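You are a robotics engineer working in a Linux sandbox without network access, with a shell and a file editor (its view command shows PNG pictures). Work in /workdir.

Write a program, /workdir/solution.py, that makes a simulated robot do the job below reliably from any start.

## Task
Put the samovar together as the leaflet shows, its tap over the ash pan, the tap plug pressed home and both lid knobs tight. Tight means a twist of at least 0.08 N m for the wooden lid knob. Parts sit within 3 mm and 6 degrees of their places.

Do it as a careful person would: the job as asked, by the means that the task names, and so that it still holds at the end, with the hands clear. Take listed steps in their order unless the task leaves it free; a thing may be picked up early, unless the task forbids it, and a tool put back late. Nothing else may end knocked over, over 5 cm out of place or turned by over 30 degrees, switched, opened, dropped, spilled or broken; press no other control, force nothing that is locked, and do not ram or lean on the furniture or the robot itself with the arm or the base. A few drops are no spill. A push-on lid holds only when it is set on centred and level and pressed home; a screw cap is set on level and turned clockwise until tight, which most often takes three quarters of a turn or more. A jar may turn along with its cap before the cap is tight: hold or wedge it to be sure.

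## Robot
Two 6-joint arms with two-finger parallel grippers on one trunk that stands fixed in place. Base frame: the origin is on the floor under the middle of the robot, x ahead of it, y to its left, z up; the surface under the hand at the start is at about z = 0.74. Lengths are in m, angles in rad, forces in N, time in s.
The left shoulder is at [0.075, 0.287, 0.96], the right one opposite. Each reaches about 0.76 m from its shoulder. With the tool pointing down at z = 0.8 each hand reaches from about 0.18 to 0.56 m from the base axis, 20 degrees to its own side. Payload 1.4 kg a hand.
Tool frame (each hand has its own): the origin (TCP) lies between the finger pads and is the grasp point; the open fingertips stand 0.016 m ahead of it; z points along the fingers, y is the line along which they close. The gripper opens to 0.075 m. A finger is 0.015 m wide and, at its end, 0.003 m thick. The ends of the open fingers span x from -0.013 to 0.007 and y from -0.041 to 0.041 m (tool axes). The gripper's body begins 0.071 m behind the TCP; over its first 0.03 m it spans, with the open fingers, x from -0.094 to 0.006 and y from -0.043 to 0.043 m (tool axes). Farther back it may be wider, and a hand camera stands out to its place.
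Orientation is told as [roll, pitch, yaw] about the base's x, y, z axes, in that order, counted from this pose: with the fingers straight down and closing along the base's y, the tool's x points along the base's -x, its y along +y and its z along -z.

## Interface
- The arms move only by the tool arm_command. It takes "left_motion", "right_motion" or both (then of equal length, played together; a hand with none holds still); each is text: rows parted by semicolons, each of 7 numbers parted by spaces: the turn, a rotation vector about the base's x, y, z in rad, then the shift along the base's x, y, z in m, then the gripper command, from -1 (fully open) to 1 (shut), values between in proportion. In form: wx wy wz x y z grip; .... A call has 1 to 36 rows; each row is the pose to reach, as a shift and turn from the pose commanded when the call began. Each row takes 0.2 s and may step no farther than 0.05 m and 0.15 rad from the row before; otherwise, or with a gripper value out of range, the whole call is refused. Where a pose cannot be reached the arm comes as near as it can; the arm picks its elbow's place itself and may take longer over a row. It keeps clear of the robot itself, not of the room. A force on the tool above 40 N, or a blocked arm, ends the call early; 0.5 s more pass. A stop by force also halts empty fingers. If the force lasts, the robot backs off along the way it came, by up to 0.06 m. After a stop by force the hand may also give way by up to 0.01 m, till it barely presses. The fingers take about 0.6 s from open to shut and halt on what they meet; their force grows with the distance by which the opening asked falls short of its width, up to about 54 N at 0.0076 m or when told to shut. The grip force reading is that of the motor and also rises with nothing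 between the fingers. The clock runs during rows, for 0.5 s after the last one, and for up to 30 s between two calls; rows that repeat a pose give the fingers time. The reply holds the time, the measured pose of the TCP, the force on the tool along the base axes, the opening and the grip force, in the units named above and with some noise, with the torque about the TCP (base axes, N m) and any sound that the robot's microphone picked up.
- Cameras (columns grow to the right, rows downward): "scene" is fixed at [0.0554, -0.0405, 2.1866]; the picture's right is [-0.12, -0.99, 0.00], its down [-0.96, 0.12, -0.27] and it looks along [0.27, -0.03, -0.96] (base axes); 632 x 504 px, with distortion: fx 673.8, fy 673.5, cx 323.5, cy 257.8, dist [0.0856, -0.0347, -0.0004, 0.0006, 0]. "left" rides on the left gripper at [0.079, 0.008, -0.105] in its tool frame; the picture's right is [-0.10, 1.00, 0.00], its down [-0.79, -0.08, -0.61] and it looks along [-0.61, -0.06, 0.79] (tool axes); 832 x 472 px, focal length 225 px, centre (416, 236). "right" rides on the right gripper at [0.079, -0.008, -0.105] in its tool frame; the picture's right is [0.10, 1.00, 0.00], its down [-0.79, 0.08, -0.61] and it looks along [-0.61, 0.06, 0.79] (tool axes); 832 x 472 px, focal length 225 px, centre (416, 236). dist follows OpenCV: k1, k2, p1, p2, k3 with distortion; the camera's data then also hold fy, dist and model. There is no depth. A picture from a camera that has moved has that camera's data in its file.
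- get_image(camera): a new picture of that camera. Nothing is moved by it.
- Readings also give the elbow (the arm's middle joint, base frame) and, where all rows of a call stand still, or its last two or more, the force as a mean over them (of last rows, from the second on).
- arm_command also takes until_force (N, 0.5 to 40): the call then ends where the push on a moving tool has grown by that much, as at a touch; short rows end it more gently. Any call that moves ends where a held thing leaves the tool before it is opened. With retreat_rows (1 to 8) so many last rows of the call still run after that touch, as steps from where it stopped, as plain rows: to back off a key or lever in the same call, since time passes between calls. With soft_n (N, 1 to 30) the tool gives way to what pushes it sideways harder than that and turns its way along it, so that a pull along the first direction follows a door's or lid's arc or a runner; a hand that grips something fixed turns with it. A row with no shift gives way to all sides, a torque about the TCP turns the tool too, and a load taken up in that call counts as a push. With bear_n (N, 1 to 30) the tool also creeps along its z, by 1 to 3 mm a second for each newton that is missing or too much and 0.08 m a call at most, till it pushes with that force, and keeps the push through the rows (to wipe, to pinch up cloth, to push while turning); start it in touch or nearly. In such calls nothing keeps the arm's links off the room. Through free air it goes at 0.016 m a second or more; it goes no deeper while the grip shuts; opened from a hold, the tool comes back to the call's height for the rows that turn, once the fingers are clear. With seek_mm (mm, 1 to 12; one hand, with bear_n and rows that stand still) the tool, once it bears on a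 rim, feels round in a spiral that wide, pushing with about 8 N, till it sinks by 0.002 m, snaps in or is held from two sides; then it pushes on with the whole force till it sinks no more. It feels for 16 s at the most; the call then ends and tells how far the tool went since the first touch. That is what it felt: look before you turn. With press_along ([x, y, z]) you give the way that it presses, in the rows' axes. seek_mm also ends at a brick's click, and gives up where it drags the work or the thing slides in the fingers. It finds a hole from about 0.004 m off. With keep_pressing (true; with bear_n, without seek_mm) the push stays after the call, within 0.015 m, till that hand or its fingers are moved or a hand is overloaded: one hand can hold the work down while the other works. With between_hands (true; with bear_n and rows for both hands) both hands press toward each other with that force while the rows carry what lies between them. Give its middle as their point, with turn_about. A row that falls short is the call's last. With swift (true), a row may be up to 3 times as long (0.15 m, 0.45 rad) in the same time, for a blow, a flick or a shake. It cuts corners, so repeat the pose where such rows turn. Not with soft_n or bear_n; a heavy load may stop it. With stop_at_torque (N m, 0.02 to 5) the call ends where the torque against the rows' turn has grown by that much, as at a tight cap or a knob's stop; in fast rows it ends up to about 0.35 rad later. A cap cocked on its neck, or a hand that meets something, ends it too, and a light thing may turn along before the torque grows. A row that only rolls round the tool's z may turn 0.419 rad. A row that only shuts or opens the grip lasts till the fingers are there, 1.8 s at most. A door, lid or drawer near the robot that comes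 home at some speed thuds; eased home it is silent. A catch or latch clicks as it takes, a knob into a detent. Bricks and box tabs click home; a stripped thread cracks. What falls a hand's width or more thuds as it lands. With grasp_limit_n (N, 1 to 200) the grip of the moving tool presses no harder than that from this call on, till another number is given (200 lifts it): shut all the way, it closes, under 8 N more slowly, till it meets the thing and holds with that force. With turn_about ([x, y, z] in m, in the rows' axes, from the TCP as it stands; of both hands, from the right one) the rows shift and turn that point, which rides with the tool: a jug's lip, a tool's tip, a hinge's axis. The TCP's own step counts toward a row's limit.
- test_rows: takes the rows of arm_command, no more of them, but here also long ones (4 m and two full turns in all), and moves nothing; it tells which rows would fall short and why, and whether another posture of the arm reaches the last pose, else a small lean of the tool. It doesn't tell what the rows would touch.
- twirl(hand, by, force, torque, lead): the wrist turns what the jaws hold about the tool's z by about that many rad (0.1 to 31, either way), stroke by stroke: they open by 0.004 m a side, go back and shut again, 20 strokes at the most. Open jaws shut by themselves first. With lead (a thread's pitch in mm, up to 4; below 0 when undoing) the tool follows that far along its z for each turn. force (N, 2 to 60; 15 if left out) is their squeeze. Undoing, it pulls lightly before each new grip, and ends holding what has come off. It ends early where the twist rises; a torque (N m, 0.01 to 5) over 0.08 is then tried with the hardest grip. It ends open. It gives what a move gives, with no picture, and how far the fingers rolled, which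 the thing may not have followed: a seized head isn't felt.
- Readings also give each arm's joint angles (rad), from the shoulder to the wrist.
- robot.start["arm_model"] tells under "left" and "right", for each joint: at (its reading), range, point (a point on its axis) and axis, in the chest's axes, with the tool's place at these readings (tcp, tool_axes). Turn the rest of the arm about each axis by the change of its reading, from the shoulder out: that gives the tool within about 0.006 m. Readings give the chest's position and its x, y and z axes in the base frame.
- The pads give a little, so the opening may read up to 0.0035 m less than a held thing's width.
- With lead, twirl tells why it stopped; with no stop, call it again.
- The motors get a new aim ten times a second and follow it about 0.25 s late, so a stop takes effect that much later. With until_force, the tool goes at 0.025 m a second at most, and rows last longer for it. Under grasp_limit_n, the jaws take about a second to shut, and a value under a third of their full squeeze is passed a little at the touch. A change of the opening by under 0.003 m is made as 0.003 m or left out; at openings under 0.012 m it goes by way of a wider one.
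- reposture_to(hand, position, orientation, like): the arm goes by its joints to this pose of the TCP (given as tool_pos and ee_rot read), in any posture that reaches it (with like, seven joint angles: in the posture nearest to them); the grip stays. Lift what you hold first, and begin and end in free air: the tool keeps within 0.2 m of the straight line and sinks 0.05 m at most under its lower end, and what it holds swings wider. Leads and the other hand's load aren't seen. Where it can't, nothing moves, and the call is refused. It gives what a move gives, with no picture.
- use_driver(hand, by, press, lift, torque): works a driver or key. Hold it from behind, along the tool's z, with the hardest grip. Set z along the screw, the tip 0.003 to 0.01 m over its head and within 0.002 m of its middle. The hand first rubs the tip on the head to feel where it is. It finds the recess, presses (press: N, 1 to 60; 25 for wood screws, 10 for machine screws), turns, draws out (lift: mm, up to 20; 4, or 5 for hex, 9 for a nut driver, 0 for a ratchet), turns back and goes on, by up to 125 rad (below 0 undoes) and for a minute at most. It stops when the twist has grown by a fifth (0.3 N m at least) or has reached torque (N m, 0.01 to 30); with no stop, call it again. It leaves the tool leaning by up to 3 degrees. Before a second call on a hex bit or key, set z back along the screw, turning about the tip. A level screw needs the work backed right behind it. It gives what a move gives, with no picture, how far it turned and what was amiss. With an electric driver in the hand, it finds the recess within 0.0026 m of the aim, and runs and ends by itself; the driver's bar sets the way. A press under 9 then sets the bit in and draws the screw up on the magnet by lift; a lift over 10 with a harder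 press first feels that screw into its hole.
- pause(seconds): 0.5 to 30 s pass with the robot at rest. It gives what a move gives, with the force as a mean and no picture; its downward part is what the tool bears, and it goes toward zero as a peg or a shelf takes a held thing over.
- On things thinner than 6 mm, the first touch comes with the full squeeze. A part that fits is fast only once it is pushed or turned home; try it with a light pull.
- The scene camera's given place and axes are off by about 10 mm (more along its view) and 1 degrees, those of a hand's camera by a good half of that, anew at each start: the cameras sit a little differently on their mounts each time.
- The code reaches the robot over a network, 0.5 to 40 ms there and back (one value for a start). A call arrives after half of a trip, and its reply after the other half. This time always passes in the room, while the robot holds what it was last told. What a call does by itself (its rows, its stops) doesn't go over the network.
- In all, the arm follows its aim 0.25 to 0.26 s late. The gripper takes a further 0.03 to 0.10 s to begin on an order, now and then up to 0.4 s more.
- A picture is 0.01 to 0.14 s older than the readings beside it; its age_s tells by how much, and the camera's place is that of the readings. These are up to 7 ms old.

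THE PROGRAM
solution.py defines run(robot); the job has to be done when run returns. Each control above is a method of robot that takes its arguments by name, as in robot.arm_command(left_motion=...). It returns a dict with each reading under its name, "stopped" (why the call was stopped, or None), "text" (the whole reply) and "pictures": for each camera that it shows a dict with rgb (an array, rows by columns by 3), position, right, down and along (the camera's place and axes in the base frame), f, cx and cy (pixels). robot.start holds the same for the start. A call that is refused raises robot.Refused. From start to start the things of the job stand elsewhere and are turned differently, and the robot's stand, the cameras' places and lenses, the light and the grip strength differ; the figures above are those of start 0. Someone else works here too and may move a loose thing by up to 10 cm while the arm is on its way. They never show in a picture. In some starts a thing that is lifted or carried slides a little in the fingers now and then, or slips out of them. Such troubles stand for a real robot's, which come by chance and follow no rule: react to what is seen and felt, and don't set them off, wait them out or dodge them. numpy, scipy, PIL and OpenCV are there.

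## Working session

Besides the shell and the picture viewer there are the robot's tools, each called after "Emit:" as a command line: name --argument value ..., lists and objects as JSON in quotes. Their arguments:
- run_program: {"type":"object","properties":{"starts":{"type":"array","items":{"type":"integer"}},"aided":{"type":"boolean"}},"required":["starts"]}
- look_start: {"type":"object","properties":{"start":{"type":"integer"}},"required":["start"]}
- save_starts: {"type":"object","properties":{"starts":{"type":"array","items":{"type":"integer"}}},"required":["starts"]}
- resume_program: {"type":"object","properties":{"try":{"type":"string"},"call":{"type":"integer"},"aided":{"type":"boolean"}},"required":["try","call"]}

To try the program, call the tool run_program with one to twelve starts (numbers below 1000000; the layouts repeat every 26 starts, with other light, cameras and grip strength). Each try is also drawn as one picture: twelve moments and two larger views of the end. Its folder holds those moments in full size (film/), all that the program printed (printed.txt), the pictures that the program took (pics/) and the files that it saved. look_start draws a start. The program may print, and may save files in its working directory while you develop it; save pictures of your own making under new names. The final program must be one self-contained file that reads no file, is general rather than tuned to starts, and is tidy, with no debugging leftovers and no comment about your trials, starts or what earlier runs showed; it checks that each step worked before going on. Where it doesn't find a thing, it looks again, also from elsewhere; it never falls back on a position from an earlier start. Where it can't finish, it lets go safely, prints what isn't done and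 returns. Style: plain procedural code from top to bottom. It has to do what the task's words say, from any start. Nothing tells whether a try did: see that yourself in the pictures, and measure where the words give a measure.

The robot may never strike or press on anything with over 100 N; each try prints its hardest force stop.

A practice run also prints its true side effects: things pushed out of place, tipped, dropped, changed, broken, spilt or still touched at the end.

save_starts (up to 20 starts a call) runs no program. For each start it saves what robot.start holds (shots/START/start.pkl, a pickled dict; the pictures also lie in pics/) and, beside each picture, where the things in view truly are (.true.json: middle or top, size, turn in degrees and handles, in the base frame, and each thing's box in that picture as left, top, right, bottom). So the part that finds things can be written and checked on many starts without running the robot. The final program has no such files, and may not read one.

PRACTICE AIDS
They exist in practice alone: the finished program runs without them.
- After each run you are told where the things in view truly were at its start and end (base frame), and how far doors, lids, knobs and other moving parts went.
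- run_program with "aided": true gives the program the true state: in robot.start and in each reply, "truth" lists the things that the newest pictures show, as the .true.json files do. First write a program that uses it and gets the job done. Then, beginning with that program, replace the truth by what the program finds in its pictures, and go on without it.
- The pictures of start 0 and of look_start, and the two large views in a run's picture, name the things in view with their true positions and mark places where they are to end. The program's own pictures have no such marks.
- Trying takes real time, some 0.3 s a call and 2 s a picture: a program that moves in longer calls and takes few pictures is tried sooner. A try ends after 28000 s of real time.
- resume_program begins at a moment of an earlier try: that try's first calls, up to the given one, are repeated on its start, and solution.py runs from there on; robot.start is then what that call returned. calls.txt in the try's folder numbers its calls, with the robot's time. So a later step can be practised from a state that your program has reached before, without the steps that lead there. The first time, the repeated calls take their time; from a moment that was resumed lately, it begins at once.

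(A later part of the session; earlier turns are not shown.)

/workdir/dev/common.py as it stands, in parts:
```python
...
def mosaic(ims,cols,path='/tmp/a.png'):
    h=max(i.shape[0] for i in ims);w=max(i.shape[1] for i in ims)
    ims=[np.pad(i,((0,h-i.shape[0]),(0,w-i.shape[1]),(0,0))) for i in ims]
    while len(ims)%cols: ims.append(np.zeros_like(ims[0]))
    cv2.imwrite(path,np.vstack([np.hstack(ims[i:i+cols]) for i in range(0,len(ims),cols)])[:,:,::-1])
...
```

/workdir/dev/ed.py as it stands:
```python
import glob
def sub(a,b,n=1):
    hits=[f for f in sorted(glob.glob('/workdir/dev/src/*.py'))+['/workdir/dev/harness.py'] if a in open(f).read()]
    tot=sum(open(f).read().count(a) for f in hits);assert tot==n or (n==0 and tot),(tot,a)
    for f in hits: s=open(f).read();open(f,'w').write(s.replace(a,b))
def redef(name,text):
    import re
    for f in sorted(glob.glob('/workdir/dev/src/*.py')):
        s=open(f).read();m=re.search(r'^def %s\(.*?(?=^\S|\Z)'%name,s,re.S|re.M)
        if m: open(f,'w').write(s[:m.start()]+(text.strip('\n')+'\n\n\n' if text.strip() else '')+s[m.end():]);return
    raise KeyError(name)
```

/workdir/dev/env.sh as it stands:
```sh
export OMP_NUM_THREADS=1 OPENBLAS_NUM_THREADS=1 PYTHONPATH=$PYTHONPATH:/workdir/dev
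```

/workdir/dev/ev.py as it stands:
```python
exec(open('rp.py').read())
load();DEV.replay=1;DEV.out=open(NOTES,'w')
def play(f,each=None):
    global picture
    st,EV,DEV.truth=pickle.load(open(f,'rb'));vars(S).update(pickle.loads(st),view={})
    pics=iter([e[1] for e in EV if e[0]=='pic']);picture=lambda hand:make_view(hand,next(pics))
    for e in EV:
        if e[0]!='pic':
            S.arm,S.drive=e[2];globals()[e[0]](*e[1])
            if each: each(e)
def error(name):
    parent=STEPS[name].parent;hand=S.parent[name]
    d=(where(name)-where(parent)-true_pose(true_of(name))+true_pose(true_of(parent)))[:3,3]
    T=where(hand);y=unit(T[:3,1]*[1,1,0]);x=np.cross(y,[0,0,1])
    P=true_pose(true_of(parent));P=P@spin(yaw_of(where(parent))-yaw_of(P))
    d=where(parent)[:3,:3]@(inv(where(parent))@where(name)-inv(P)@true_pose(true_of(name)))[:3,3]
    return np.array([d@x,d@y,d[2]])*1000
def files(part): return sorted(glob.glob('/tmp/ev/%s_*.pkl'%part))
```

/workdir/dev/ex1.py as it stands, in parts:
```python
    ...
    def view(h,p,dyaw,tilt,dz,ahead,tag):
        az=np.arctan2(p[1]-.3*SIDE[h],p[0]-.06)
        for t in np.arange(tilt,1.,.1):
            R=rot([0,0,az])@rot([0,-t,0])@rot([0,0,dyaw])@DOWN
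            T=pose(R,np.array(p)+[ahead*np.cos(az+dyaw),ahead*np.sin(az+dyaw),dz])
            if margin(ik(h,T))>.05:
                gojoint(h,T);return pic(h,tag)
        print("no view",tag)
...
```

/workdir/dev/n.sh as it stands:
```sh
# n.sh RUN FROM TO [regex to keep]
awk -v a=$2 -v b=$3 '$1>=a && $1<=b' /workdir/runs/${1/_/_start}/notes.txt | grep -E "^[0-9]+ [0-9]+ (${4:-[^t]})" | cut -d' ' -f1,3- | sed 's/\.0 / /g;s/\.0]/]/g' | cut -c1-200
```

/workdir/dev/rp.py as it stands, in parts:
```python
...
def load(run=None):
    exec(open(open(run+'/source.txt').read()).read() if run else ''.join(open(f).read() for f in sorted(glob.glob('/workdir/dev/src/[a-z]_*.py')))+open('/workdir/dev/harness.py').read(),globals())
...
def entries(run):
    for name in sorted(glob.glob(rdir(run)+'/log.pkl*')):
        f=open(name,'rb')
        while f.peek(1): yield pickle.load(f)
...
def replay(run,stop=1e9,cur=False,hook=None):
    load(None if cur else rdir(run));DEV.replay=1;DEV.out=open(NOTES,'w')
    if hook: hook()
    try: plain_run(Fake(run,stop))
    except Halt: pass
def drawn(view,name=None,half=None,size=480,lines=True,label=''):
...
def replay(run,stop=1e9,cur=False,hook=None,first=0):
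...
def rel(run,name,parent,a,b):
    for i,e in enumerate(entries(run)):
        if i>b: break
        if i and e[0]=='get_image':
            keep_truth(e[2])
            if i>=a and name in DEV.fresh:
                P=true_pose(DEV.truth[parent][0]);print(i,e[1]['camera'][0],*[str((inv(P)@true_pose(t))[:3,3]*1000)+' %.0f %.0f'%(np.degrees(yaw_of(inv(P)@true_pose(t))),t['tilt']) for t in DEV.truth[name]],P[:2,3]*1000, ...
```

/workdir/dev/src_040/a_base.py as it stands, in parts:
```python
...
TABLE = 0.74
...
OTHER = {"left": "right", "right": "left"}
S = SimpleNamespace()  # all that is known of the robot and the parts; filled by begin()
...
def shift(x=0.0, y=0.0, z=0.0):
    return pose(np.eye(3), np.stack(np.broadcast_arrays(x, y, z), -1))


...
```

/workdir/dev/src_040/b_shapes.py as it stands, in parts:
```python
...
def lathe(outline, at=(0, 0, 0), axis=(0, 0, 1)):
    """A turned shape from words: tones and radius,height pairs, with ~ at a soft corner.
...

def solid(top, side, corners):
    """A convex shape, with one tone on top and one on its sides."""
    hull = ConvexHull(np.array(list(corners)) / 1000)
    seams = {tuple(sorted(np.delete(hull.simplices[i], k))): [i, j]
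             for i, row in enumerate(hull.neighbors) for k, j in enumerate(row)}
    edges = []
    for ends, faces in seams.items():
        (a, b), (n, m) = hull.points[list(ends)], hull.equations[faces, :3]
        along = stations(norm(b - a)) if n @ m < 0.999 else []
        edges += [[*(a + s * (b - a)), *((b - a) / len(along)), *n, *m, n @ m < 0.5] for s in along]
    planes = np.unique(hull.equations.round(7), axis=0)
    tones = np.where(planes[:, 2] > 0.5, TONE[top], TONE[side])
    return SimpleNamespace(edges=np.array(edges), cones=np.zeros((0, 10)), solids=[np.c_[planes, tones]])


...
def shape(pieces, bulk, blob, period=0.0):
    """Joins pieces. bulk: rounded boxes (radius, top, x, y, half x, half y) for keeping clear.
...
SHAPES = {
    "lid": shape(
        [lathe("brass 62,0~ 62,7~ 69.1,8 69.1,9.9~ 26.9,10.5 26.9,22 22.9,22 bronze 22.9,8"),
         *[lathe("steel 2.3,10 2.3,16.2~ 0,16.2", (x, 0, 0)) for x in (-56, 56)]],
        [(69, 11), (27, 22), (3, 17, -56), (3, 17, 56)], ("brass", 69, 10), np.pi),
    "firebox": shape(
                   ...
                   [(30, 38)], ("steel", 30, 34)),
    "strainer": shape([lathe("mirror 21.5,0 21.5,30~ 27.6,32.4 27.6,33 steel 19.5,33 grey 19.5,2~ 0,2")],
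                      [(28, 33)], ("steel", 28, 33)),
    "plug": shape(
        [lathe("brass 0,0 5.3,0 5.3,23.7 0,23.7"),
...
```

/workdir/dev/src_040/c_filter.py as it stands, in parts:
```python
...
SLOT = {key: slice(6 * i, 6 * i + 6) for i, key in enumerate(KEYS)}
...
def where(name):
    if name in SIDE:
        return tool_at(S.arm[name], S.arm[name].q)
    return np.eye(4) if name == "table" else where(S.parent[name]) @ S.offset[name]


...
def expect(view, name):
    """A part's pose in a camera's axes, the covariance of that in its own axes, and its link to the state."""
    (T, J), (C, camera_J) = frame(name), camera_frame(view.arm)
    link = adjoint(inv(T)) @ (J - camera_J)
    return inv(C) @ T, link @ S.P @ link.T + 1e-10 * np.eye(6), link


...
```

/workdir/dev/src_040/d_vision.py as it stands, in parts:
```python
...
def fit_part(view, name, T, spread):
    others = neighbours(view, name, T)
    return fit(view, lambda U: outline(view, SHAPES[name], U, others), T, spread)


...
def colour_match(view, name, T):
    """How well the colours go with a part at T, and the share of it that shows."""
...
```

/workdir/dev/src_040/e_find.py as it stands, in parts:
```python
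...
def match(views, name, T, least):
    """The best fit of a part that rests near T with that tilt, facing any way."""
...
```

View /tmp/a.png

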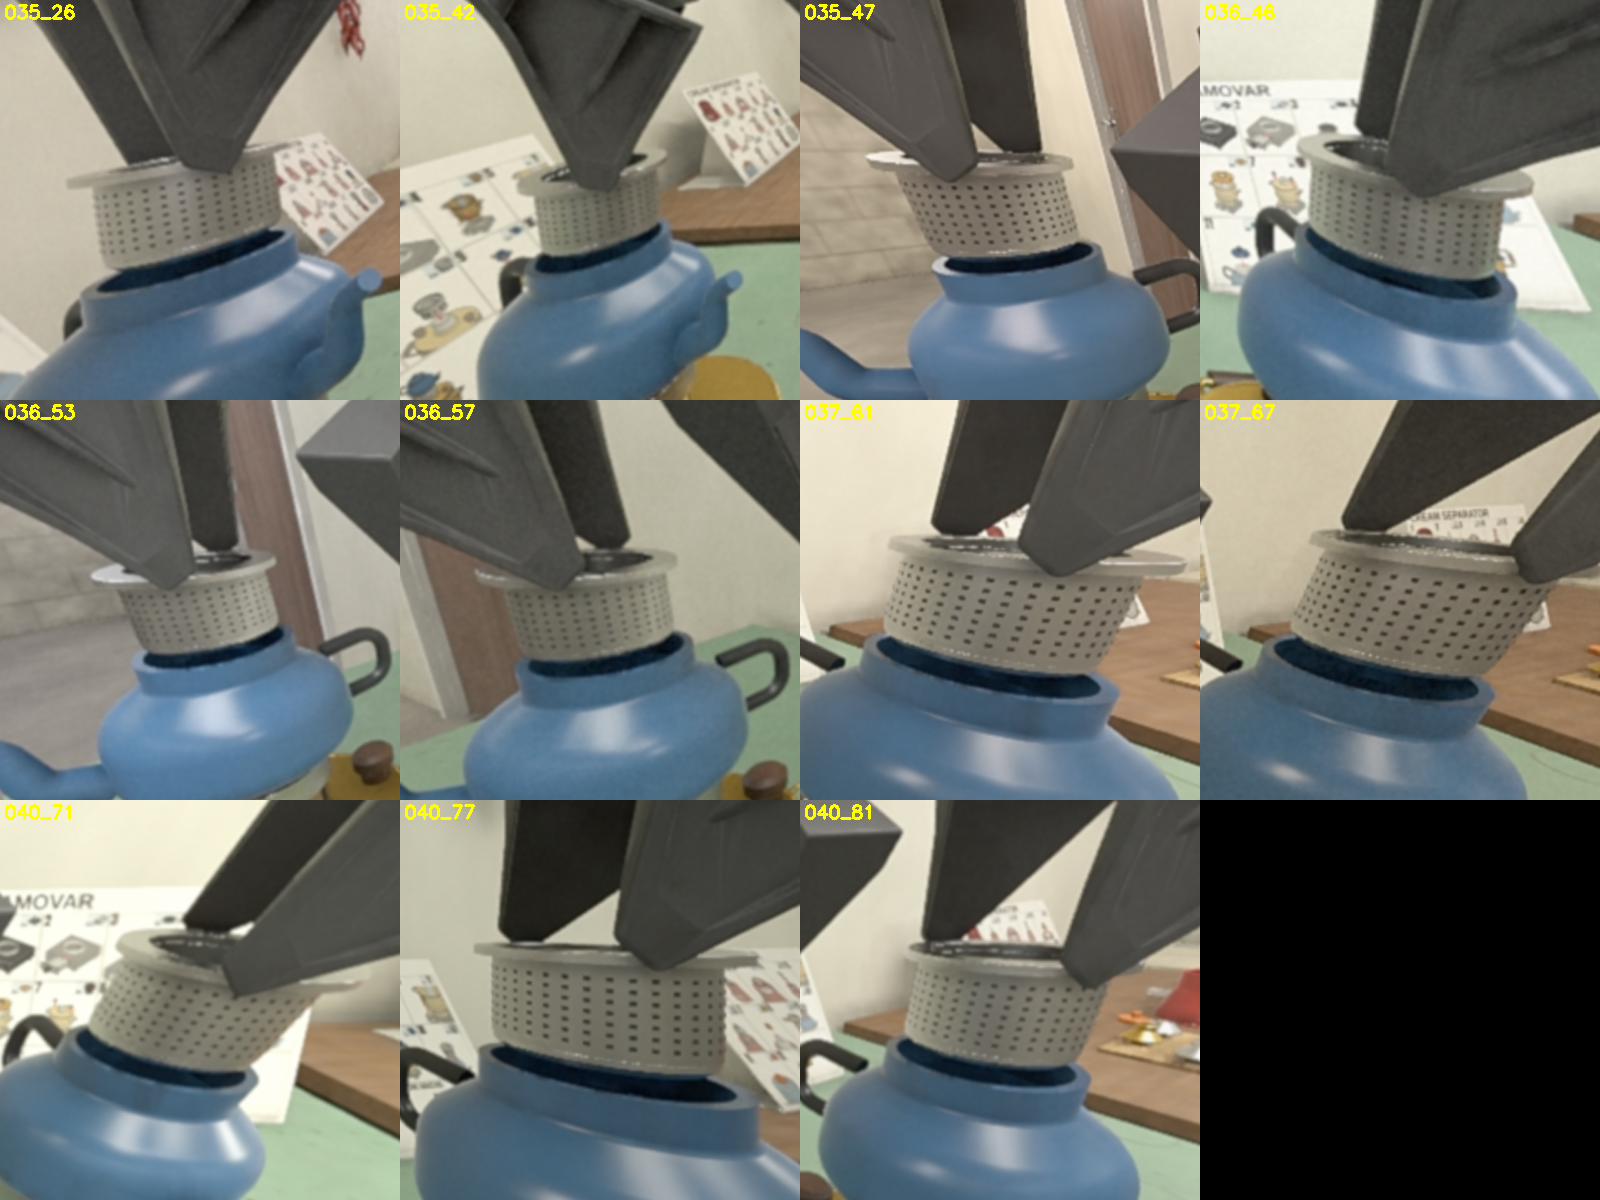

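```bash
cd /workdir/dev; . env.sh; cat > /tmp/s2.py <<'EOF'
exec(open('ev.py').read())
def ev(name):
    E=[];O=[];Sc=[]
    for f in files(name):
        if '035_45' in f: continue
        play(f);hand=S.parent[name];E.append(error(name));O.append((S.offset[name]@S.drive[hand].way.T)[:3,3]*1000)
        Sc.append([fit_part(S.view[h],name,*expect(S.view[h],name)[:2]).score for h in (hand,OTHER[hand])])
    E=np.array(E);print('err',E.mean(0).round(2).tolist(),E.std(0).round(2).tolist(),'max',np.sort(norm(E[:,:2],axis=1))[-4:],'off',np.mean(O,0),np.std(O,0),np.mean(Sc,0).round(3).tolist(),flush=True)
for o in sys.argv[1:]:
    SHAPES['strainer']=shape([lathe(o)],[(28, 33)], ("steel", 28, 33));print(o);ev('strainer')
EOF
python /tmp/s2.py "mirror 21.5,0 21.5,30~ 27.6,32.4 27.6,33 steel 19.5,33 grey 19.5,2~ 0,2" "mirror 20,0 21.5,1.5~ 21.5,30.2~ 27.6,30.4 27.6,33~ steel 19.5,33 grey 19.5,2~ 0,2" "mirror 20,0 21.5,1.5~ 21.5,30.2~ 27.6,30.4~ 27.6,33~ grey 19.5,33 black 19.5,2~ 0,2" "mirror 20,0 21.5,1.5~ 21.5,30.2~ grey 27.6,30.4~ 27.6,33~ grey 19.5,33 black 19.5,2~ 0,2" "grey 20,0 21.5,1.5~ 21.5,30.2~ 27.6,30.4~ 27.6,33~ grey 19.5,33 black 19.5,2~ 0,2"
```

```text
mirror 21.5,0 21.5,30~ 27.6,32.4 27.6,33 steel 19.5,33 grey 19.5,2~ 0,2
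err [-0.68, 0.26, 0.69] [1.32, 0.45, 0.6] max [2.4 2.7 2.8 3.4] off [1.1 0.0 -1.3] [1.6 0.3 1.2] [0.453, 0.407]
mirror 20,0 21.5,1.5~ 21.5,30.2~ 27.6,30.4 27.6,33~ steel 19.5,33 grey 19.5,2~ 0,2
err [-0.59, 0.26, 0.62] [1.19, 0.61, 0.55] max [2.2 2.3 2.3 2.8] off [1.0 -0.0 -1.2] [1.4 0.3 1.0] [0.512, 0.468]
mirror 20,0 21.5,1.5~ 21.5,30.2~ 27.6,30.4~ 27.6,33~ grey 19.5,33 black 19.5,2~ 0,2
err [-0.74, 0.24, 0.54] [1.06, 0.65, 0.54] max [1.9 2.4 2.6 2.9] off [1.1 -0.1 -1.2] [1.5 0.3 1.1] [0.578, 0.49]
mirror 20,0 21.5,1.5~ 21.5,30.2~ grey 27.6,30.4~ 27.6,33~ grey 19.5,33 black 19.5,2~ 0,2
err [-0.91, 0.25, 0.5] [1.11, 0.59, 0.55] max [2.5 2.6 3.3 3.4] off [1.1 -0.1 -1.3] [1.5 0.2 1.1] [0.569, 0.481]
grey 20,0 21.5,1.5~ 21.5,30.2~ 27.6,30.4~ 27.6,33~ grey 19.5,33 black 19.5,2~ 0,2
err [-0.62, 0.24, 0.51] [1.13, 0.62, 0.54] max [1.9 2.4 2.4 3.1] off [1.1 -0.0 -1.2] [1.5 0.3 1.1] [0.576, 0.479]
```

```bash
cd /workdir/dev; . env.sh; cat > /tmp/s3.py <<'EOF'
exec(open('ev.py').read())
SHAPES['strainer']=shape([lathe("mirror 20,0 21.5,1.5~ 21.5,30.2~ 27.6,30.4~ 27.6,33~ grey 19.5,33 black 19.5,2~ 0,2")],[(28, 33)], ("steel", 28, 33))
ims=[]
for f in files('strainer'):
    if '035_45' in f: continue
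    play(f);e=error('strainer');hand=S.parent['strainer']
    if abs(e[0])>1.7:
        print(f[-10:-4],e,np.sqrt(np.diag(S.P[SLOT['strainer'],SLOT['strainer']]))*1000)
        ims+=[drawn(S.view[h],'strainer',size=400,label=f[-10:-4],half=hf) for h,hf in ((OTHER[hand],120),(hand,70))]
mosaic(ims[:12],4)
EOF
python /tmp/s3.py
```

```text
035_33 [-2.5 0.2 0.5] [0.3 0.5 0.5 5.1 4.3 5.1]
036_41 [-1.8 0.4 -0.0] [0.4 0.4 0.5 4.9 4.5 4.5]
036_58 [-2.8 0.7 1.2] [0.3 0.5 0.5 6.6 4.4 5.4]
037_63 [-2.2 1.1 1.1] [0.3 0.5 0.5 5.6 3.8 4.6]
037_67 [-1.9 0.2 1.2] [0.3 0.5 0.5 4.7 3.9 4.5]
040_83 [-1.7 0.1 0.3] [0.3 0.5 0.5 5.3 4.2 5.1]
```

View /tmp/a.png

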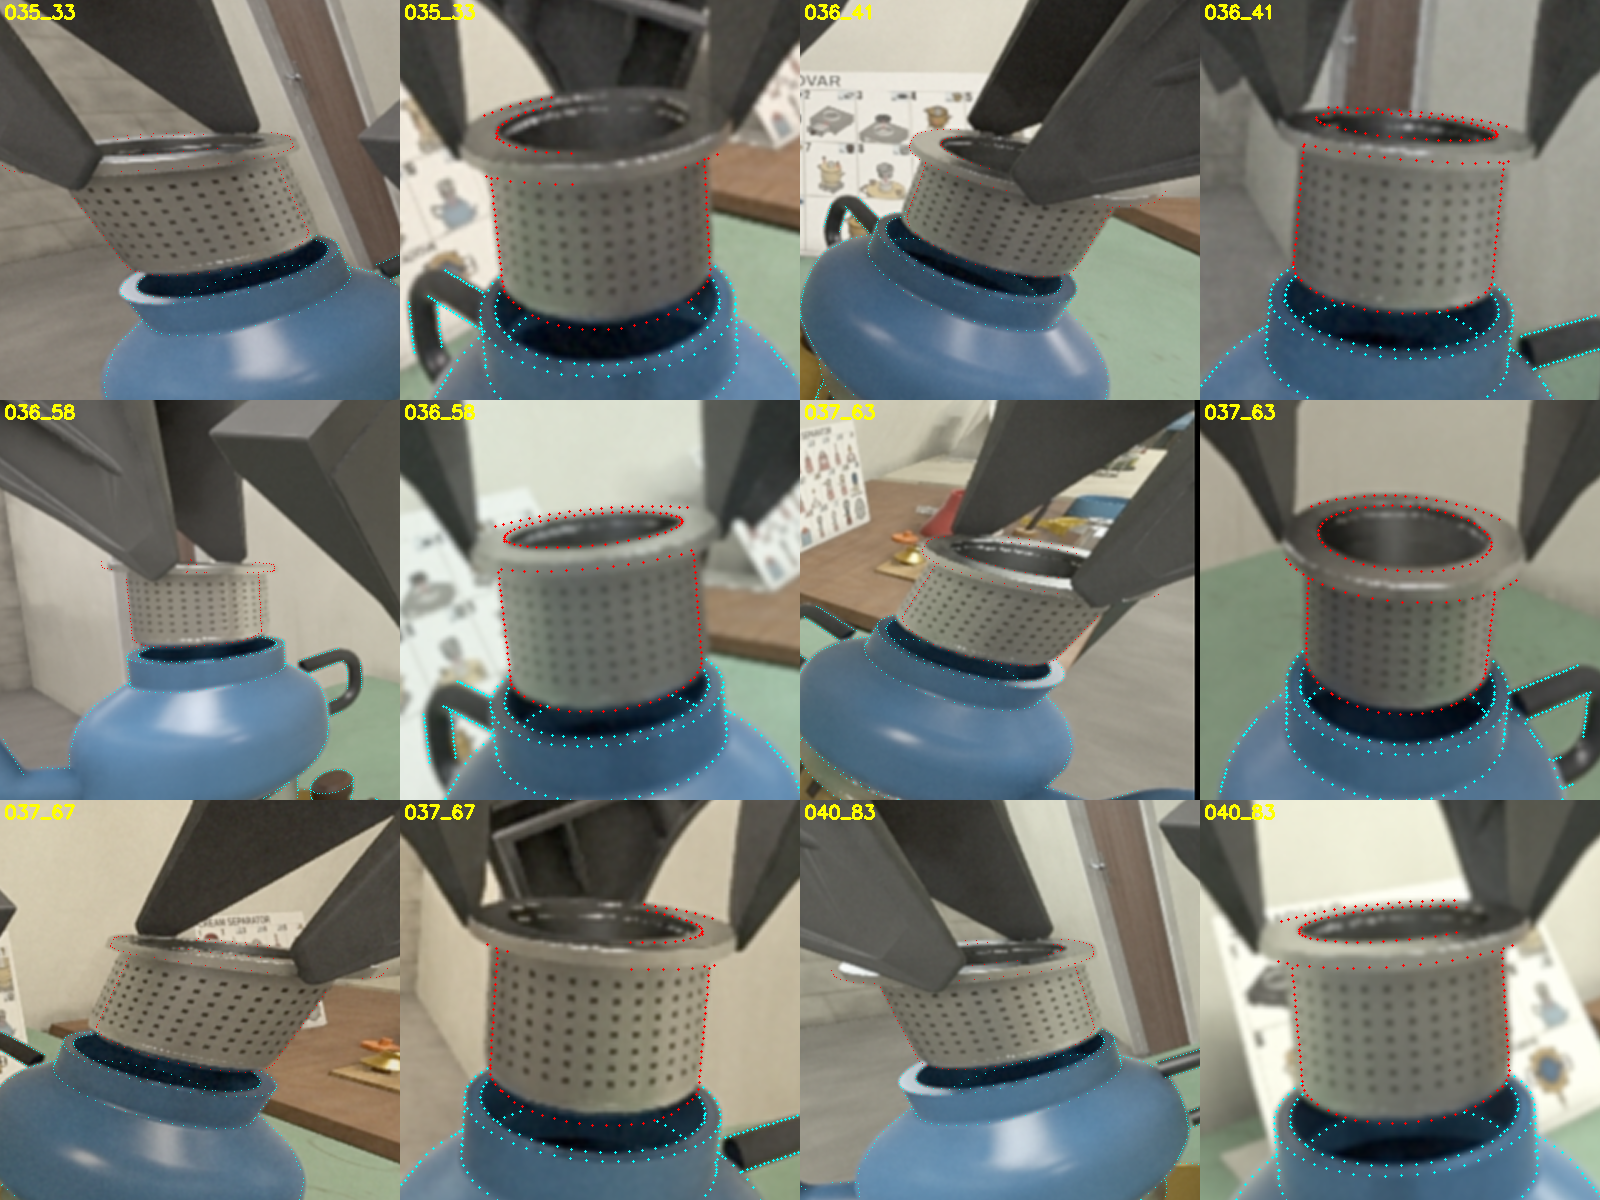

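```bash
cd /workdir/dev; . env.sh; sed -i '/^for o in sys.argv/,$d' /tmp/s2.py; cat > /tmp/s4.py <<'EOF'
exec(open('/tmp/s2.py').read())
l0=loosen
A="mirror 20,0 21.5,1.5~ 21.5,30.2~ 27.6,30.4~ 27.6,33~ grey 19.5,33 black 19.5,2~ 0,2"
B="mirror 20,0 21.5,1.5~ 21.5,30.4~ 27.3,30.6~ 27.3,32.8~ grey 19.7,32.8 black 19.7,2~ 0,2"
for o,cut,ls in [(A,1,.0002),(A,0,.001),(A,1,.001),(B,1,.001)]:
    p=lathe(o)
    if cut: p.edges=p.edges[abs(p.edges[:,2]-.015)>.011]
    def loosen(name,slip,pitch): l0(name,ls if slip==.0002 else slip,pitch)
    SHAPES['strainer']=shape([p],[(28, 33)], ("steel", 28, 33));print(o[20:50],cut,ls);ev('strainer')
EOF
python /tmp/s4.py
```

```text
~ 21.5,30.2~ 27.6,30.4~ 27.6,3 1 0.0002
err [-0.45, 0.25, 0.46] [0.77, 0.54, 0.54] max [1.6 2.0 2.6 2.7] off [0.9 -0.1 -1.0] [1.4 0.3 1.0] [0.635, 0.528]
~ 21.5,30.2~ 27.6,30.4~ 27.6,3 0 0.001
err [-1.13, 0.25, 0.55] [1.19, 0.7, 0.55] max [3.1 3.1 3.2 3.3] off [1.4 -0.0 -1.5] [1.6 0.5 1.2] [0.582, 0.501]
~ 21.5,30.2~ 27.6,30.4~ 27.6,3 1 0.001
err [-0.96, 0.16, 0.47] [0.85, 0.61, 0.53] max [2.2 2.2 2.9 3.4] off [1.3 -0.2 -1.4] [1.6 0.6 1.2] [0.636, 0.535]
~ 21.5,30.4~ 27.3,30.6~ 27.3,3 1 0.001
err [-0.71, 0.2, 0.63] [0.87, 0.64, 0.52] max [2.0 2.1 2.6 2.7] off [1.2 -0.1 -1.4] [1.7 0.5 1.2] [0.625, 0.536]
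```

```bash
cd /workdir/dev; . env.sh; cat > /tmp/s3.py <<'EOF'
exec(open('ev.py').read())
p=lathe("mirror 20,0 21.5,1.5~ 21.5,30.4~ 27.3,30.6~ 27.3,33~ grey 19.7,33 black 19.7,2~ 0,2");p.edges=p.edges[abs(p.edges[:,2]-.015)>.011]
SHAPES['strainer']=shape([p],[(28, 33)], ("steel", 28, 33))
ims=[];E=[]
for f in files('strainer'):
    if '035_45' in f: continue
    play(f);e=error('strainer');hand=S.parent['strainer'];E.append(e)
    if norm(e[:2])>1.6:
        print(f[-10:-4],e,np.sqrt(np.diag(S.P[SLOT['strainer'],SLOT['strainer']]))*1000)
        ims+=[drawn(S.view[h],'strainer',size=400,label=f[-10:-4],half=hf) for h,hf in ((OTHER[hand],79),(hand,70))]
mosaic(ims[:8],4);E=np.array(E);print(E.mean(0).round(2).tolist(),E.std(0).round(2).tolist())
EOF
python /tmp/s3.py; cat sv.py
```

```text
035_47 [-2.2 0.6 1.6] [0.3 0.5 0.5 6.7 4.6 5.3]
036_58 [-2.6 0.6 1.1] [0.3 0.5 0.5 7.0 4.8 5.4]
037_63 [-1.3 1.4 1.2] [0.4 0.5 0.5 5.6 3.9 4.6]
040_72 [-1.7 -0.0 0.7] [0.3 0.5 0.5 5.8 4.6 5.4]
[-0.35, 0.25, 0.45] [0.82, 0.55, 0.55]
exec(open('/workdir/dev/rp.py').read())
import time
for r in sys.argv[1:]:
    t0=time.time()
    def hook():
        global choose_site
        def choose_site(): raise Halt
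    print(r,end=' ');replay('030_'+r,30,cur=True,hook=hook)
    L=[l.split() for l in open(NOTES) if l.startswith('26 ') and ' find ' in l]
    d={}
    for l in L: d.setdefault(l[3]+(l[4] if l[3]=='knob' else ''),[]).append(float(l[-2]))
    print('   ',' '.join('%s %.2f/%.2f@%d'%(k,max(v),(sorted(v)[:-1] or [0])[-1],np.argmax(v)) for k,v in d.items()),'%.0fs'%(time.time()-t0),flush=True)
```

View /tmp/a.png

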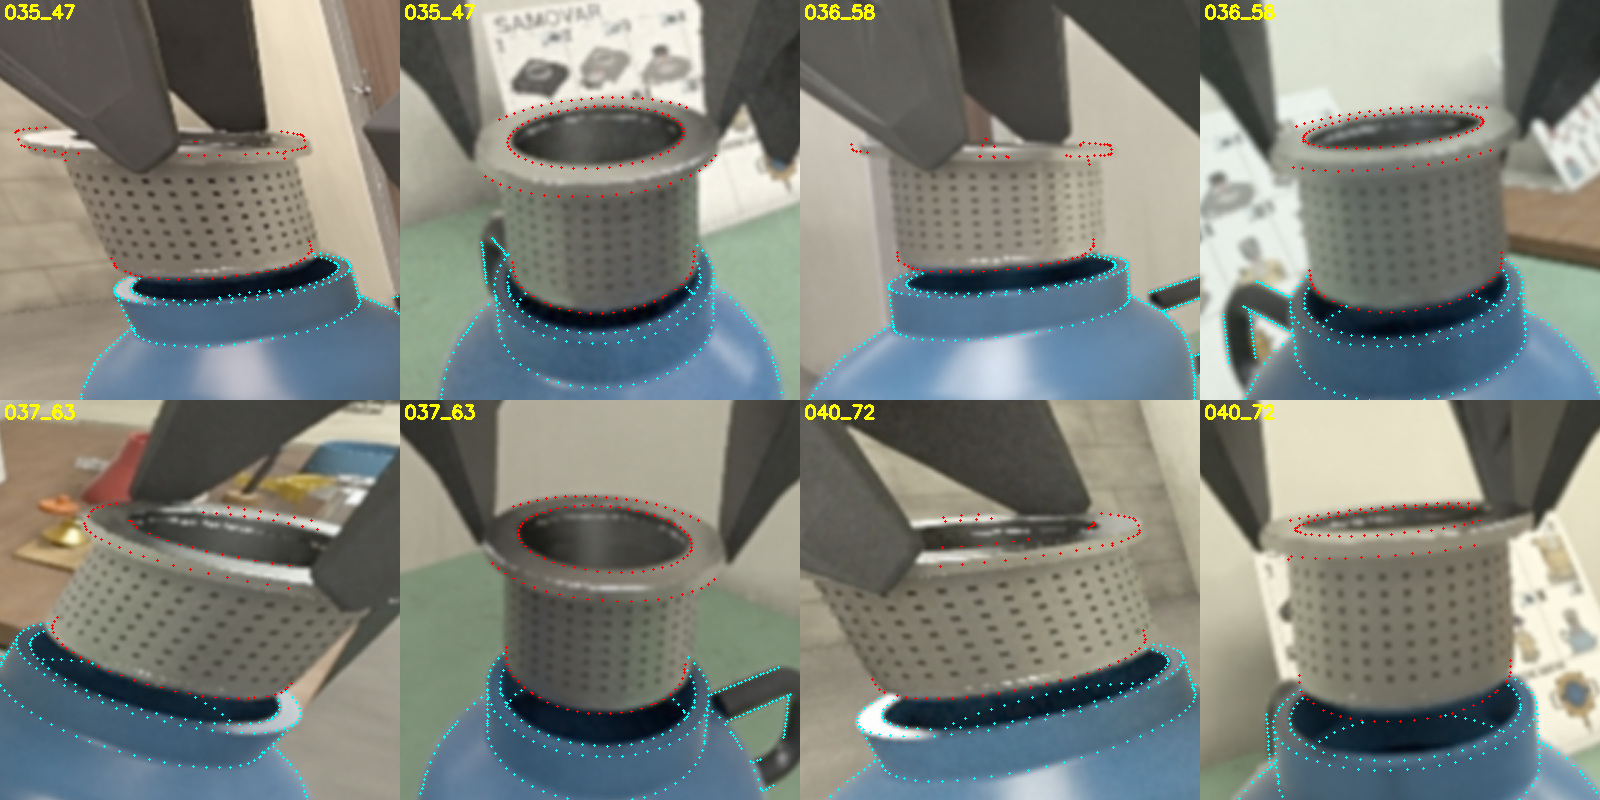

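```bash
cd /workdir/dev; . env.sh; sed -n 24,82p src/g_survey.py; cat > e1.py <<'EOF'
from ed import *
sub('''def solid(top, side, corners):''','''def pierced(piece, low, high):
    """A shape without its edges between two heights, where rows of holes would be taken for them."""
    piece.edges = piece.edges[(piece.edges[:, 2] < low / 1000) | (piece.edges[:, 2] > high / 1000)]
    return piece


def solid(top, side, corners):''')
sub('''    "strainer": shape([lathe("mirror 21.5,0 21.5,30~ 27.6,32.4 27.6,33 steel 19.5,33 grey 19.5,2~ 0,2")],
                      [(28, 33)], ("steel", 28, 33)),''','''    "strainer": shape(
        [pierced(lathe("mirror 20,0 21.5,1.5~ 21.5,30.2~ 27.5,30.4~ 27.5,32.8~ grey 19.6,32.8 black 19.6,2~ 0,2"), 4, 26)],
        [(28, 33)], ("steel", 28, 33)),''')
EOF
python e1.py; cat > /tmp/s5.py <<'EOF'
exec(open('/workdir/dev/rp.py').read())
for r in sys.argv[1:]:
    def hook():
        global choose_site
        def choose_site(): raise Halt
    print(r,end=' ');replay(r,30,cur=True,hook=hook)
    new=SHAPES['strainer'];out=[]
    V={'old':shape([lathe("mirror 21.5,0 21.5,30~ 27.6,32.4 27.6,33 steel 19.5,33 grey 19.5,2~ 0,2")],[(28, 33)], ("steel", 28, 33)),'new':new,
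       'iron':shape([pierced(lathe("mirror 20,0 21.5,1.5~ 21.5,30.2~ 27.5,30.4~ 27.5,32.8~ steel 19.6,32.8 iron 19.6,2~ 0,2"), 4, 26)],[(28, 33)], ("steel", 28, 33))}
    Ts={n:where(n) for n in('strainer','crown')};P0,O0=dict(S.parent),dict(S.offset)
    for k,SHAPES['strainer'] in V.items():
        for n in Ts:
            S.parent={a:b for a,b in P0.items() if a not in(n,'strainer')};S.offset=dict(O0)
            sc,T,fits=match(S.views,'strainer',shift(*Ts[n][:2,3],TABLE),.2);out.append('%s %.2f(%.2f)'%(k if n=='strainer' else '/',sc,np.mean([colour_match(v,'strainer',U)[0] for v,U in fits])))
    print('    ',*out,flush=True)
EOF
time python /tmp/s5.py 040_71 040_72 040_74 040_75 040_76 040_77 040_78 040_79
```

```text
        for name in LANDMARKS:
            if name not in S.parent and find(views[-1:], name, 0.45):
                doubt(name, standing(0.03, 0))
                track(views[-1], [name])
    return views


def survey():
    """Calibrates both arms on the plainest parts, then finds all parts."""
    first = min(SIDE, key=lambda hand: abs(where(hand)[1, 3]))
    views = sweep(first) + sweep(OTHER[first])
    S.edge = find_edge(views)
    S.parent.clear()
    for name in SHAPES:
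        find(views, name, 0.15 if name == "plug" else 0.28)
    S.views = views  # DEV
    for name in SHAPES:
        if name not in S.parent:
            find_again(name)


def vantage(hand, target, size, distance, elevation, avoid, lowest=0.79, busy=()):
    """A free posture from which a hand's camera sees a ball of this size, or None.

    It looks across the lines of sight from the eyes in avoid, and leaves the other arm room for the postures in busy.
    """
    stops = np.random.default_rng(1).uniform([-1.4, .19, lowest, -2, 0], [0.9, .58, max(target[2] + 0.22, 1.15), 2, 1.2], (40000, 5))
    q = inverse(hand, tool_pose(hand, *stops.T))
    q = q[(leeway(q) > 0.1) & (q[:, 2] > -0.9)]
    cameras = tool_at(S.arm[hand], q) @ S.mount[hand]
    corners = project(apply(inv(cameras), target + max(size, 0.03) * np.array(list(product((-1, 1), repeat=3)))))
    framed = np.flatnonzero((sample(clear_of_hands(hand, S.arm[hand].opening), corners) == 255).all(1))
    sight = cameras[:, :3, 3] - target
    cost = np.abs(norm(sight, axis=1) - distance) / 0.07 + ((np.arcsin(unit(sight)[:, 2]) - elevation) / 0.25) ** 2
    for eye in avoid:
        cost += 3 * (unit(sight) @ unit(eye - target)) ** 2 + 3 * (norm(cameras[:, :3, 3] - eye, axis=1) < 0.08)
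    other = S.arm[OTHER[hand]]
    balls, radii = arm_balls(other.hand, other.q, other.opening)
    for some in framed[np.argsort(cost[framed])][:min(len(framed) // 20, 100) * 20].reshape(-1, 20):
        fronts = target + size * unit(unit(sight[some] * [1, 1, 0]) + unit(sight[some]))
        lines = np.linspace(fronts, cameras[some, :3, 3], 20, axis=1)[:, 1:]
        gaps = [(norm(lines[:, :, None] - balls, axis=3) - radii).min((1, 2)) + 0.015, shelf_gap(lines, 0) + 0.02,
                clearance(hand, q[some], OPEN), *[arm_gap(hand, *arm_balls(hand, q[some], OPEN), posture) for posture in busy]]
        for i, front, gap in zip(some, fronts, np.min(gaps, 0)):
            bodies = ((SHAPES[name], inv(cameras[i]) @ where(name)) for name in S.parent)
            if gap > 0.025 and cast(bodies, apply(inv(cameras[i]), front[None]))[0][0] > 1:
                note("vantage", hand, norm(sight[i]), np.degrees(np.arcsin(unit(sight)[i, 2])), cost[i])  # DEV
                return q[i]
    return None


def take_post(hand, goal):
    """Brings a camera to a vantage, or as near to it as the arm gets. Without one, the arm parks."""
    try:
        travel(hand, parked(hand) if goal is None else goal)
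    except Trouble as trouble:
        print(f"Looking from where the camera is, since {trouble}.")


040_71 gauge [-14.8 -4.1 8.8] median 2.3 teapot(8mm 1deg) knob 2(4mm 0deg) missing []
     old 0.62(0.99) / 0.47(0.93) new 0.35(0.78) / 0.40(0.88) iron 0.49(0.88) / 0.37(0.75)
040_72 gauge [-10.3 3.3 0.5] median 1.4 teapot(5mm 0deg) missing []
     old 0.60(0.99) / 0.44(0.94) new 0.37(0.76) / 0.40(0.90) iron 0.46(0.83) / 0.36(0.76)
040_74 Traceback (most recent call last):
  File "/tmp/s5.py", line 10, in <module>
    Ts={n:where(n) for n in('strainer','crown')};P0,O0=dict(S.parent),dict(S.offset)
          ~~~~~^^^
  File "<string>", line 367, in where
KeyError: 'strainer'

real	0m43.024s
user	0m42.813s
sys	0m0.196s
```

```bash
cd /workdir/dev; . env.sh; cat > e1.py <<'EOF'
from ed import *
sub('''27.5,30.4~ 27.5,32.8~ grey 19.6,32.8 black 19.6,2~ 0,2"), 4, 26)''','''27.5,30.4~ 27.5,32.8 steel 19.6,32.8 grey 19.6,2~ 0,2"), 4, 26)''')
EOF
python e1.py; sed -i "s|'iron':shape(\[pierced(lathe(\".*\"), 4, 26)\]|'mid':shape([pierced(lathe(\"mirror 20,0 21.5,1.5~ 21.5,30.2~ 27.5,30.4~ grey 27.5,32.8~ steel 19.6,32.8 iron 19.6,27~ grey 19.6,2~ 0,2\"), 4, 26)]|" /tmp/s5.py; time python /tmp/s5.py 040_71 040_72 040_74 040_75 040_76 040_77 040_78 040_79 | grep old; cat > /tmp/s4.py <<'EOF'
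exec(open('/tmp/s2.py').read())
ev('strainer')
SHAPES['strainer']=shape([pierced(lathe("mirror 20,0 21.5,1.5~ 21.5,30.2~ 27.5,30.4~ grey 27.5,32.8~ steel 19.6,32.8 iron 19.6,27~ grey 19.6,2~ 0,2"), 4, 26)],[(28, 33)], ("steel", 28, 33));ev('strainer')
EOF
python /tmp/s4.py
```

```text
     old 0.62(0.99) / 0.47(0.93) new 0.58(0.99) / 0.45(0.92) mid 0.55(0.97) / 0.42(0.88)
     old 0.60(0.99) / 0.44(0.94) new 0.57(0.99) / 0.41(0.93) mid 0.54(0.97) / 0.40(0.88)
     old 0.58(0.99) / 0.49(0.97) new 0.56(0.99) / 0.47(0.97) mid 0.52(0.96) / 0.43(0.95)
     old 0.58(0.99) / 0.41(0.92) new 0.56(0.99) / 0.38(0.92) mid 0.53(0.97) / 0.36(0.89)
     old 0.59(0.99) / 0.46(0.93) new 0.57(0.99) / 0.43(0.91) mid 0.53(0.96) / 0.42(0.88)
     old 0.62(0.99) / 0.46(0.93) new 0.60(0.99) / 0.44(0.92) mid 0.56(0.97) / 0.42(0.88)
     old 0.64(0.98) / 0.44(0.93) new 0.60(0.98) / 0.42(0.92) mid 0.57(0.96) / 0.41(0.89)
     old 0.61(0.99) / 0.45(0.92) new 0.57(0.99) / 0.42(0.91) mid 0.54(0.97) / 0.39(0.87)
err [-0.26, 0.22, 0.61] [0.72, 0.49, 0.53] max [1.5 1.5 1.7 1.8] off [0.8 -0.0 -1.0] [1.5 0.2 1.1] [0.539, 0.475]
err [-0.52, 0.25, 0.62] [0.73, 0.51, 0.52] max [1.6 1.8 1.9 2.6] off [0.8 -0.0 -1.1] [1.4 0.2 1.0] [0.54, 0.494]
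real	1m58.023s
user	1m57.478s
sys	0m0.493s
```

```bash
cd /workdir/dev; . env.sh; cat > /tmp/f1.py <<'EOF'
exec(open('rp.py').read())
load()
for run,n in (('040_72',354),('040_83',574)):
    for i,e in enumerate(entries(run)):
        if i>n+2: break
        if i>=n-2 and e[0]=='arm_command':
            r=e[2];print(run,i,len(list(e[1].values())[0].split(';')),r['left_tool_pos'],r['left_ee_rot'],r['left_force'],r['left_wrist_torque'],r['left_joint angles'],r['left_gripper_width'])
    rel(run,'knob','lid',n-8,n+12)
EOF
python /tmp/f1.py; grep -a -c 'passed its limit' ../runs/03[0-7]*/notes.txt | grep -v ':0'; ./n.sh 040_72 349 470 'stroke|askew|range' | cut -c1-100 | awk '{printf "%s | ", $0}'
```

```text
040_72 353 35 [0.3741, 0.1374, 0.9492] [0.014, 0.047, 1.004] [6.1, -1.2, 3.3] [0.0, 0.11, -0.04] [0.337, 0.365, 0.0, 1.522, 1.278, 1.529, 1.339] 0.0224
040_72 354 28 [0.3778, 0.131, 0.9465] [-0.026, -0.042, -1.691] [-3.9, 2.6, -4.2] [0.0, 0.12, -0.12] [0.576, 0.417, 0.0, 1.445, 1.285, 1.522, -1.117] 0.0228
040_72 355 3 [0.3775, 0.1308, 0.9467] [-0.025, -0.042, -1.681] [-7.0, 3.8, -5.2] [-0.04, -0.07, -0.1] [0.576, 0.417, 0.0, 1.443, 1.285, 1.524, -1.105] 0.0228
040_72 356 2 [0.3777, 0.1308, 0.9468] [-0.023, -0.042, -1.674] [-3.6, 2.5, -2.6] [-0.06, -0.08, -0.1] [0.576, 0.417, 0.0, 1.443, 1.281, 1.524, -1.1] 0.0317
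346 r [56.0 0.0 20.0] -32 1 [133.9 49.7 -173.0] -78 0 [320.0 137.0] 1.0
347 l [56.0 0.0 20.0] -32 1 [133.9 49.7 -173.0] -78 0 [320.0 137.0] 1.0
351 r [56.0 0.0 13.0] -32 0 [133.9 49.7 -173.0] -78 0 [320.0 137.0] 1.0
352 l [56.0 0.0 13.0] -32 0 [133.9 49.7 -173.0] -78 0 [320.0 137.0] 1.0
361 l [55.4 0.7 13.0] 169 0 [122.2 71.7 -173.0] -69 0 [322.0 135.0] -8.0
362 r [55.4 0.7 13.0] 169 0 [122.2 71.7 -173.0] -69 0 [322.0 135.0] -8.0
365 l [55.4 0.7 13.0] 169 0 [122.2 71.7 -173.0] -69 0 [322.0 135.0] -8.0
040_83 572 6 [0.2739, 0.0822, 0.9574] [-0.002, 0.064, 1.269] [1.3, 1.6, 4.3] [0.15, 0.01, -0.04] [0.625, 0.044, 0.0, 1.883, 1.194, 1.511, 1.894] 0.0354
040_83 573 2 [0.2742, 0.082, 0.9574] [-0.002, 0.064, 1.269] [0.2, 2.6, 3.7] [0.09, -0.04, -0.02] [0.625, 0.044, 0.0, 1.883, 1.194, 1.51, 1.894] 0.0224
040_83 574 36 [0.2758, 0.0855, 0.9558] [-0.007, 0.058, 1.036] [2.6, -1.1, 1.5] [-0.11, -0.22, -0.1] [0.606, 0.089, 0.0, 1.841, 1.203, 1.513, 1.644] 0.0224
040_83 575 3 [0.2759, 0.0851, 0.956] [-0.005, 0.059, 1.047] [0.8, -1.1, 1.1] [-0.04, -0.21, -0.09] [0.606, 0.087, 0.0, 1.841, 1.203, 1.513, 1.653] 0.0224
040_83 576 2 [0.2762, 0.0851, 0.9561] [-0.005, 0.059, 1.059] [1.3, -0.5, -0.5] [-0.01, -0.02, -0.11] [0.606, 0.087, 0.0, 1.841, 1.203, 1.513, 1.665] 0.0324
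570 l [-56.3 -0.5 12.0] 45 0 [55.7 -0.8 10.0] -29 0 [332.0 75.0] -17.0
581 l [-56.0 0.5 12.0] 29 0 [56.0 -0.5 10.0] -30 0 [332.0 76.0] -15.0
582 r [-56.0 0.5 12.0] 29 0 [56.0 -0.5 10.0] -30 0 [332.0 76.0] -15.0
585 l [-56.0 0.5 12.0] 29 0 [56.0 -0.5 10.0] -30 0 [332.0 76.0] -15.0
../runs/030_start21/notes.txt:2
../runs/031_start4/notes.txt:2
../runs/032_start47/notes.txt:2
353 range [-94 -59.6 112.2] | 371 range [-90.4 -56.1 127.3] | 372 stroke 355.23 5.25 -1.43 0.10 | 380 stroke 572.96 5.41 -2.35 0.14 | 388 stroke 790.68 4.87 -5.13 0.06 | 396 stroke 1008.41 5.64 -5.00 0.10 | 404 stroke 1226.13 5.47 -5.39 0.11 | 412 stroke 1329.26 5.26 2.81 0.12 | 413 stroke 1338.43 6.69 14.25 0.10 | 414 stroke 1347.60 6.28 6.42 0.14 | 415 stroke 1356.76 5.75 12.80 0.09 | 416 stroke 1365.93 5.95 5.68 0.14 | 417 stroke 1375.10 5.99 2.40 0.10 | 418 stroke 1384.27 4.41 0.27 0.09 | 419 stroke 1393.43 4.08 2.61 0.14 | 420 stroke 1402.60 5.20 1.75 0.13 | 421 stroke 1411.77 3.79 2.02 0.11 | 422 stroke 1420.94 4.14 0.73 0.14 | 423 stroke 1430.10 3.68 1.18 0.23 | 424 stroke 1439.27 3.43 7.64 0.26 | 432 stroke 1448.44 6.74 22.47 0.34 | 439 askew lid -14.77 | 455 askew boiler 13.16 | 
```

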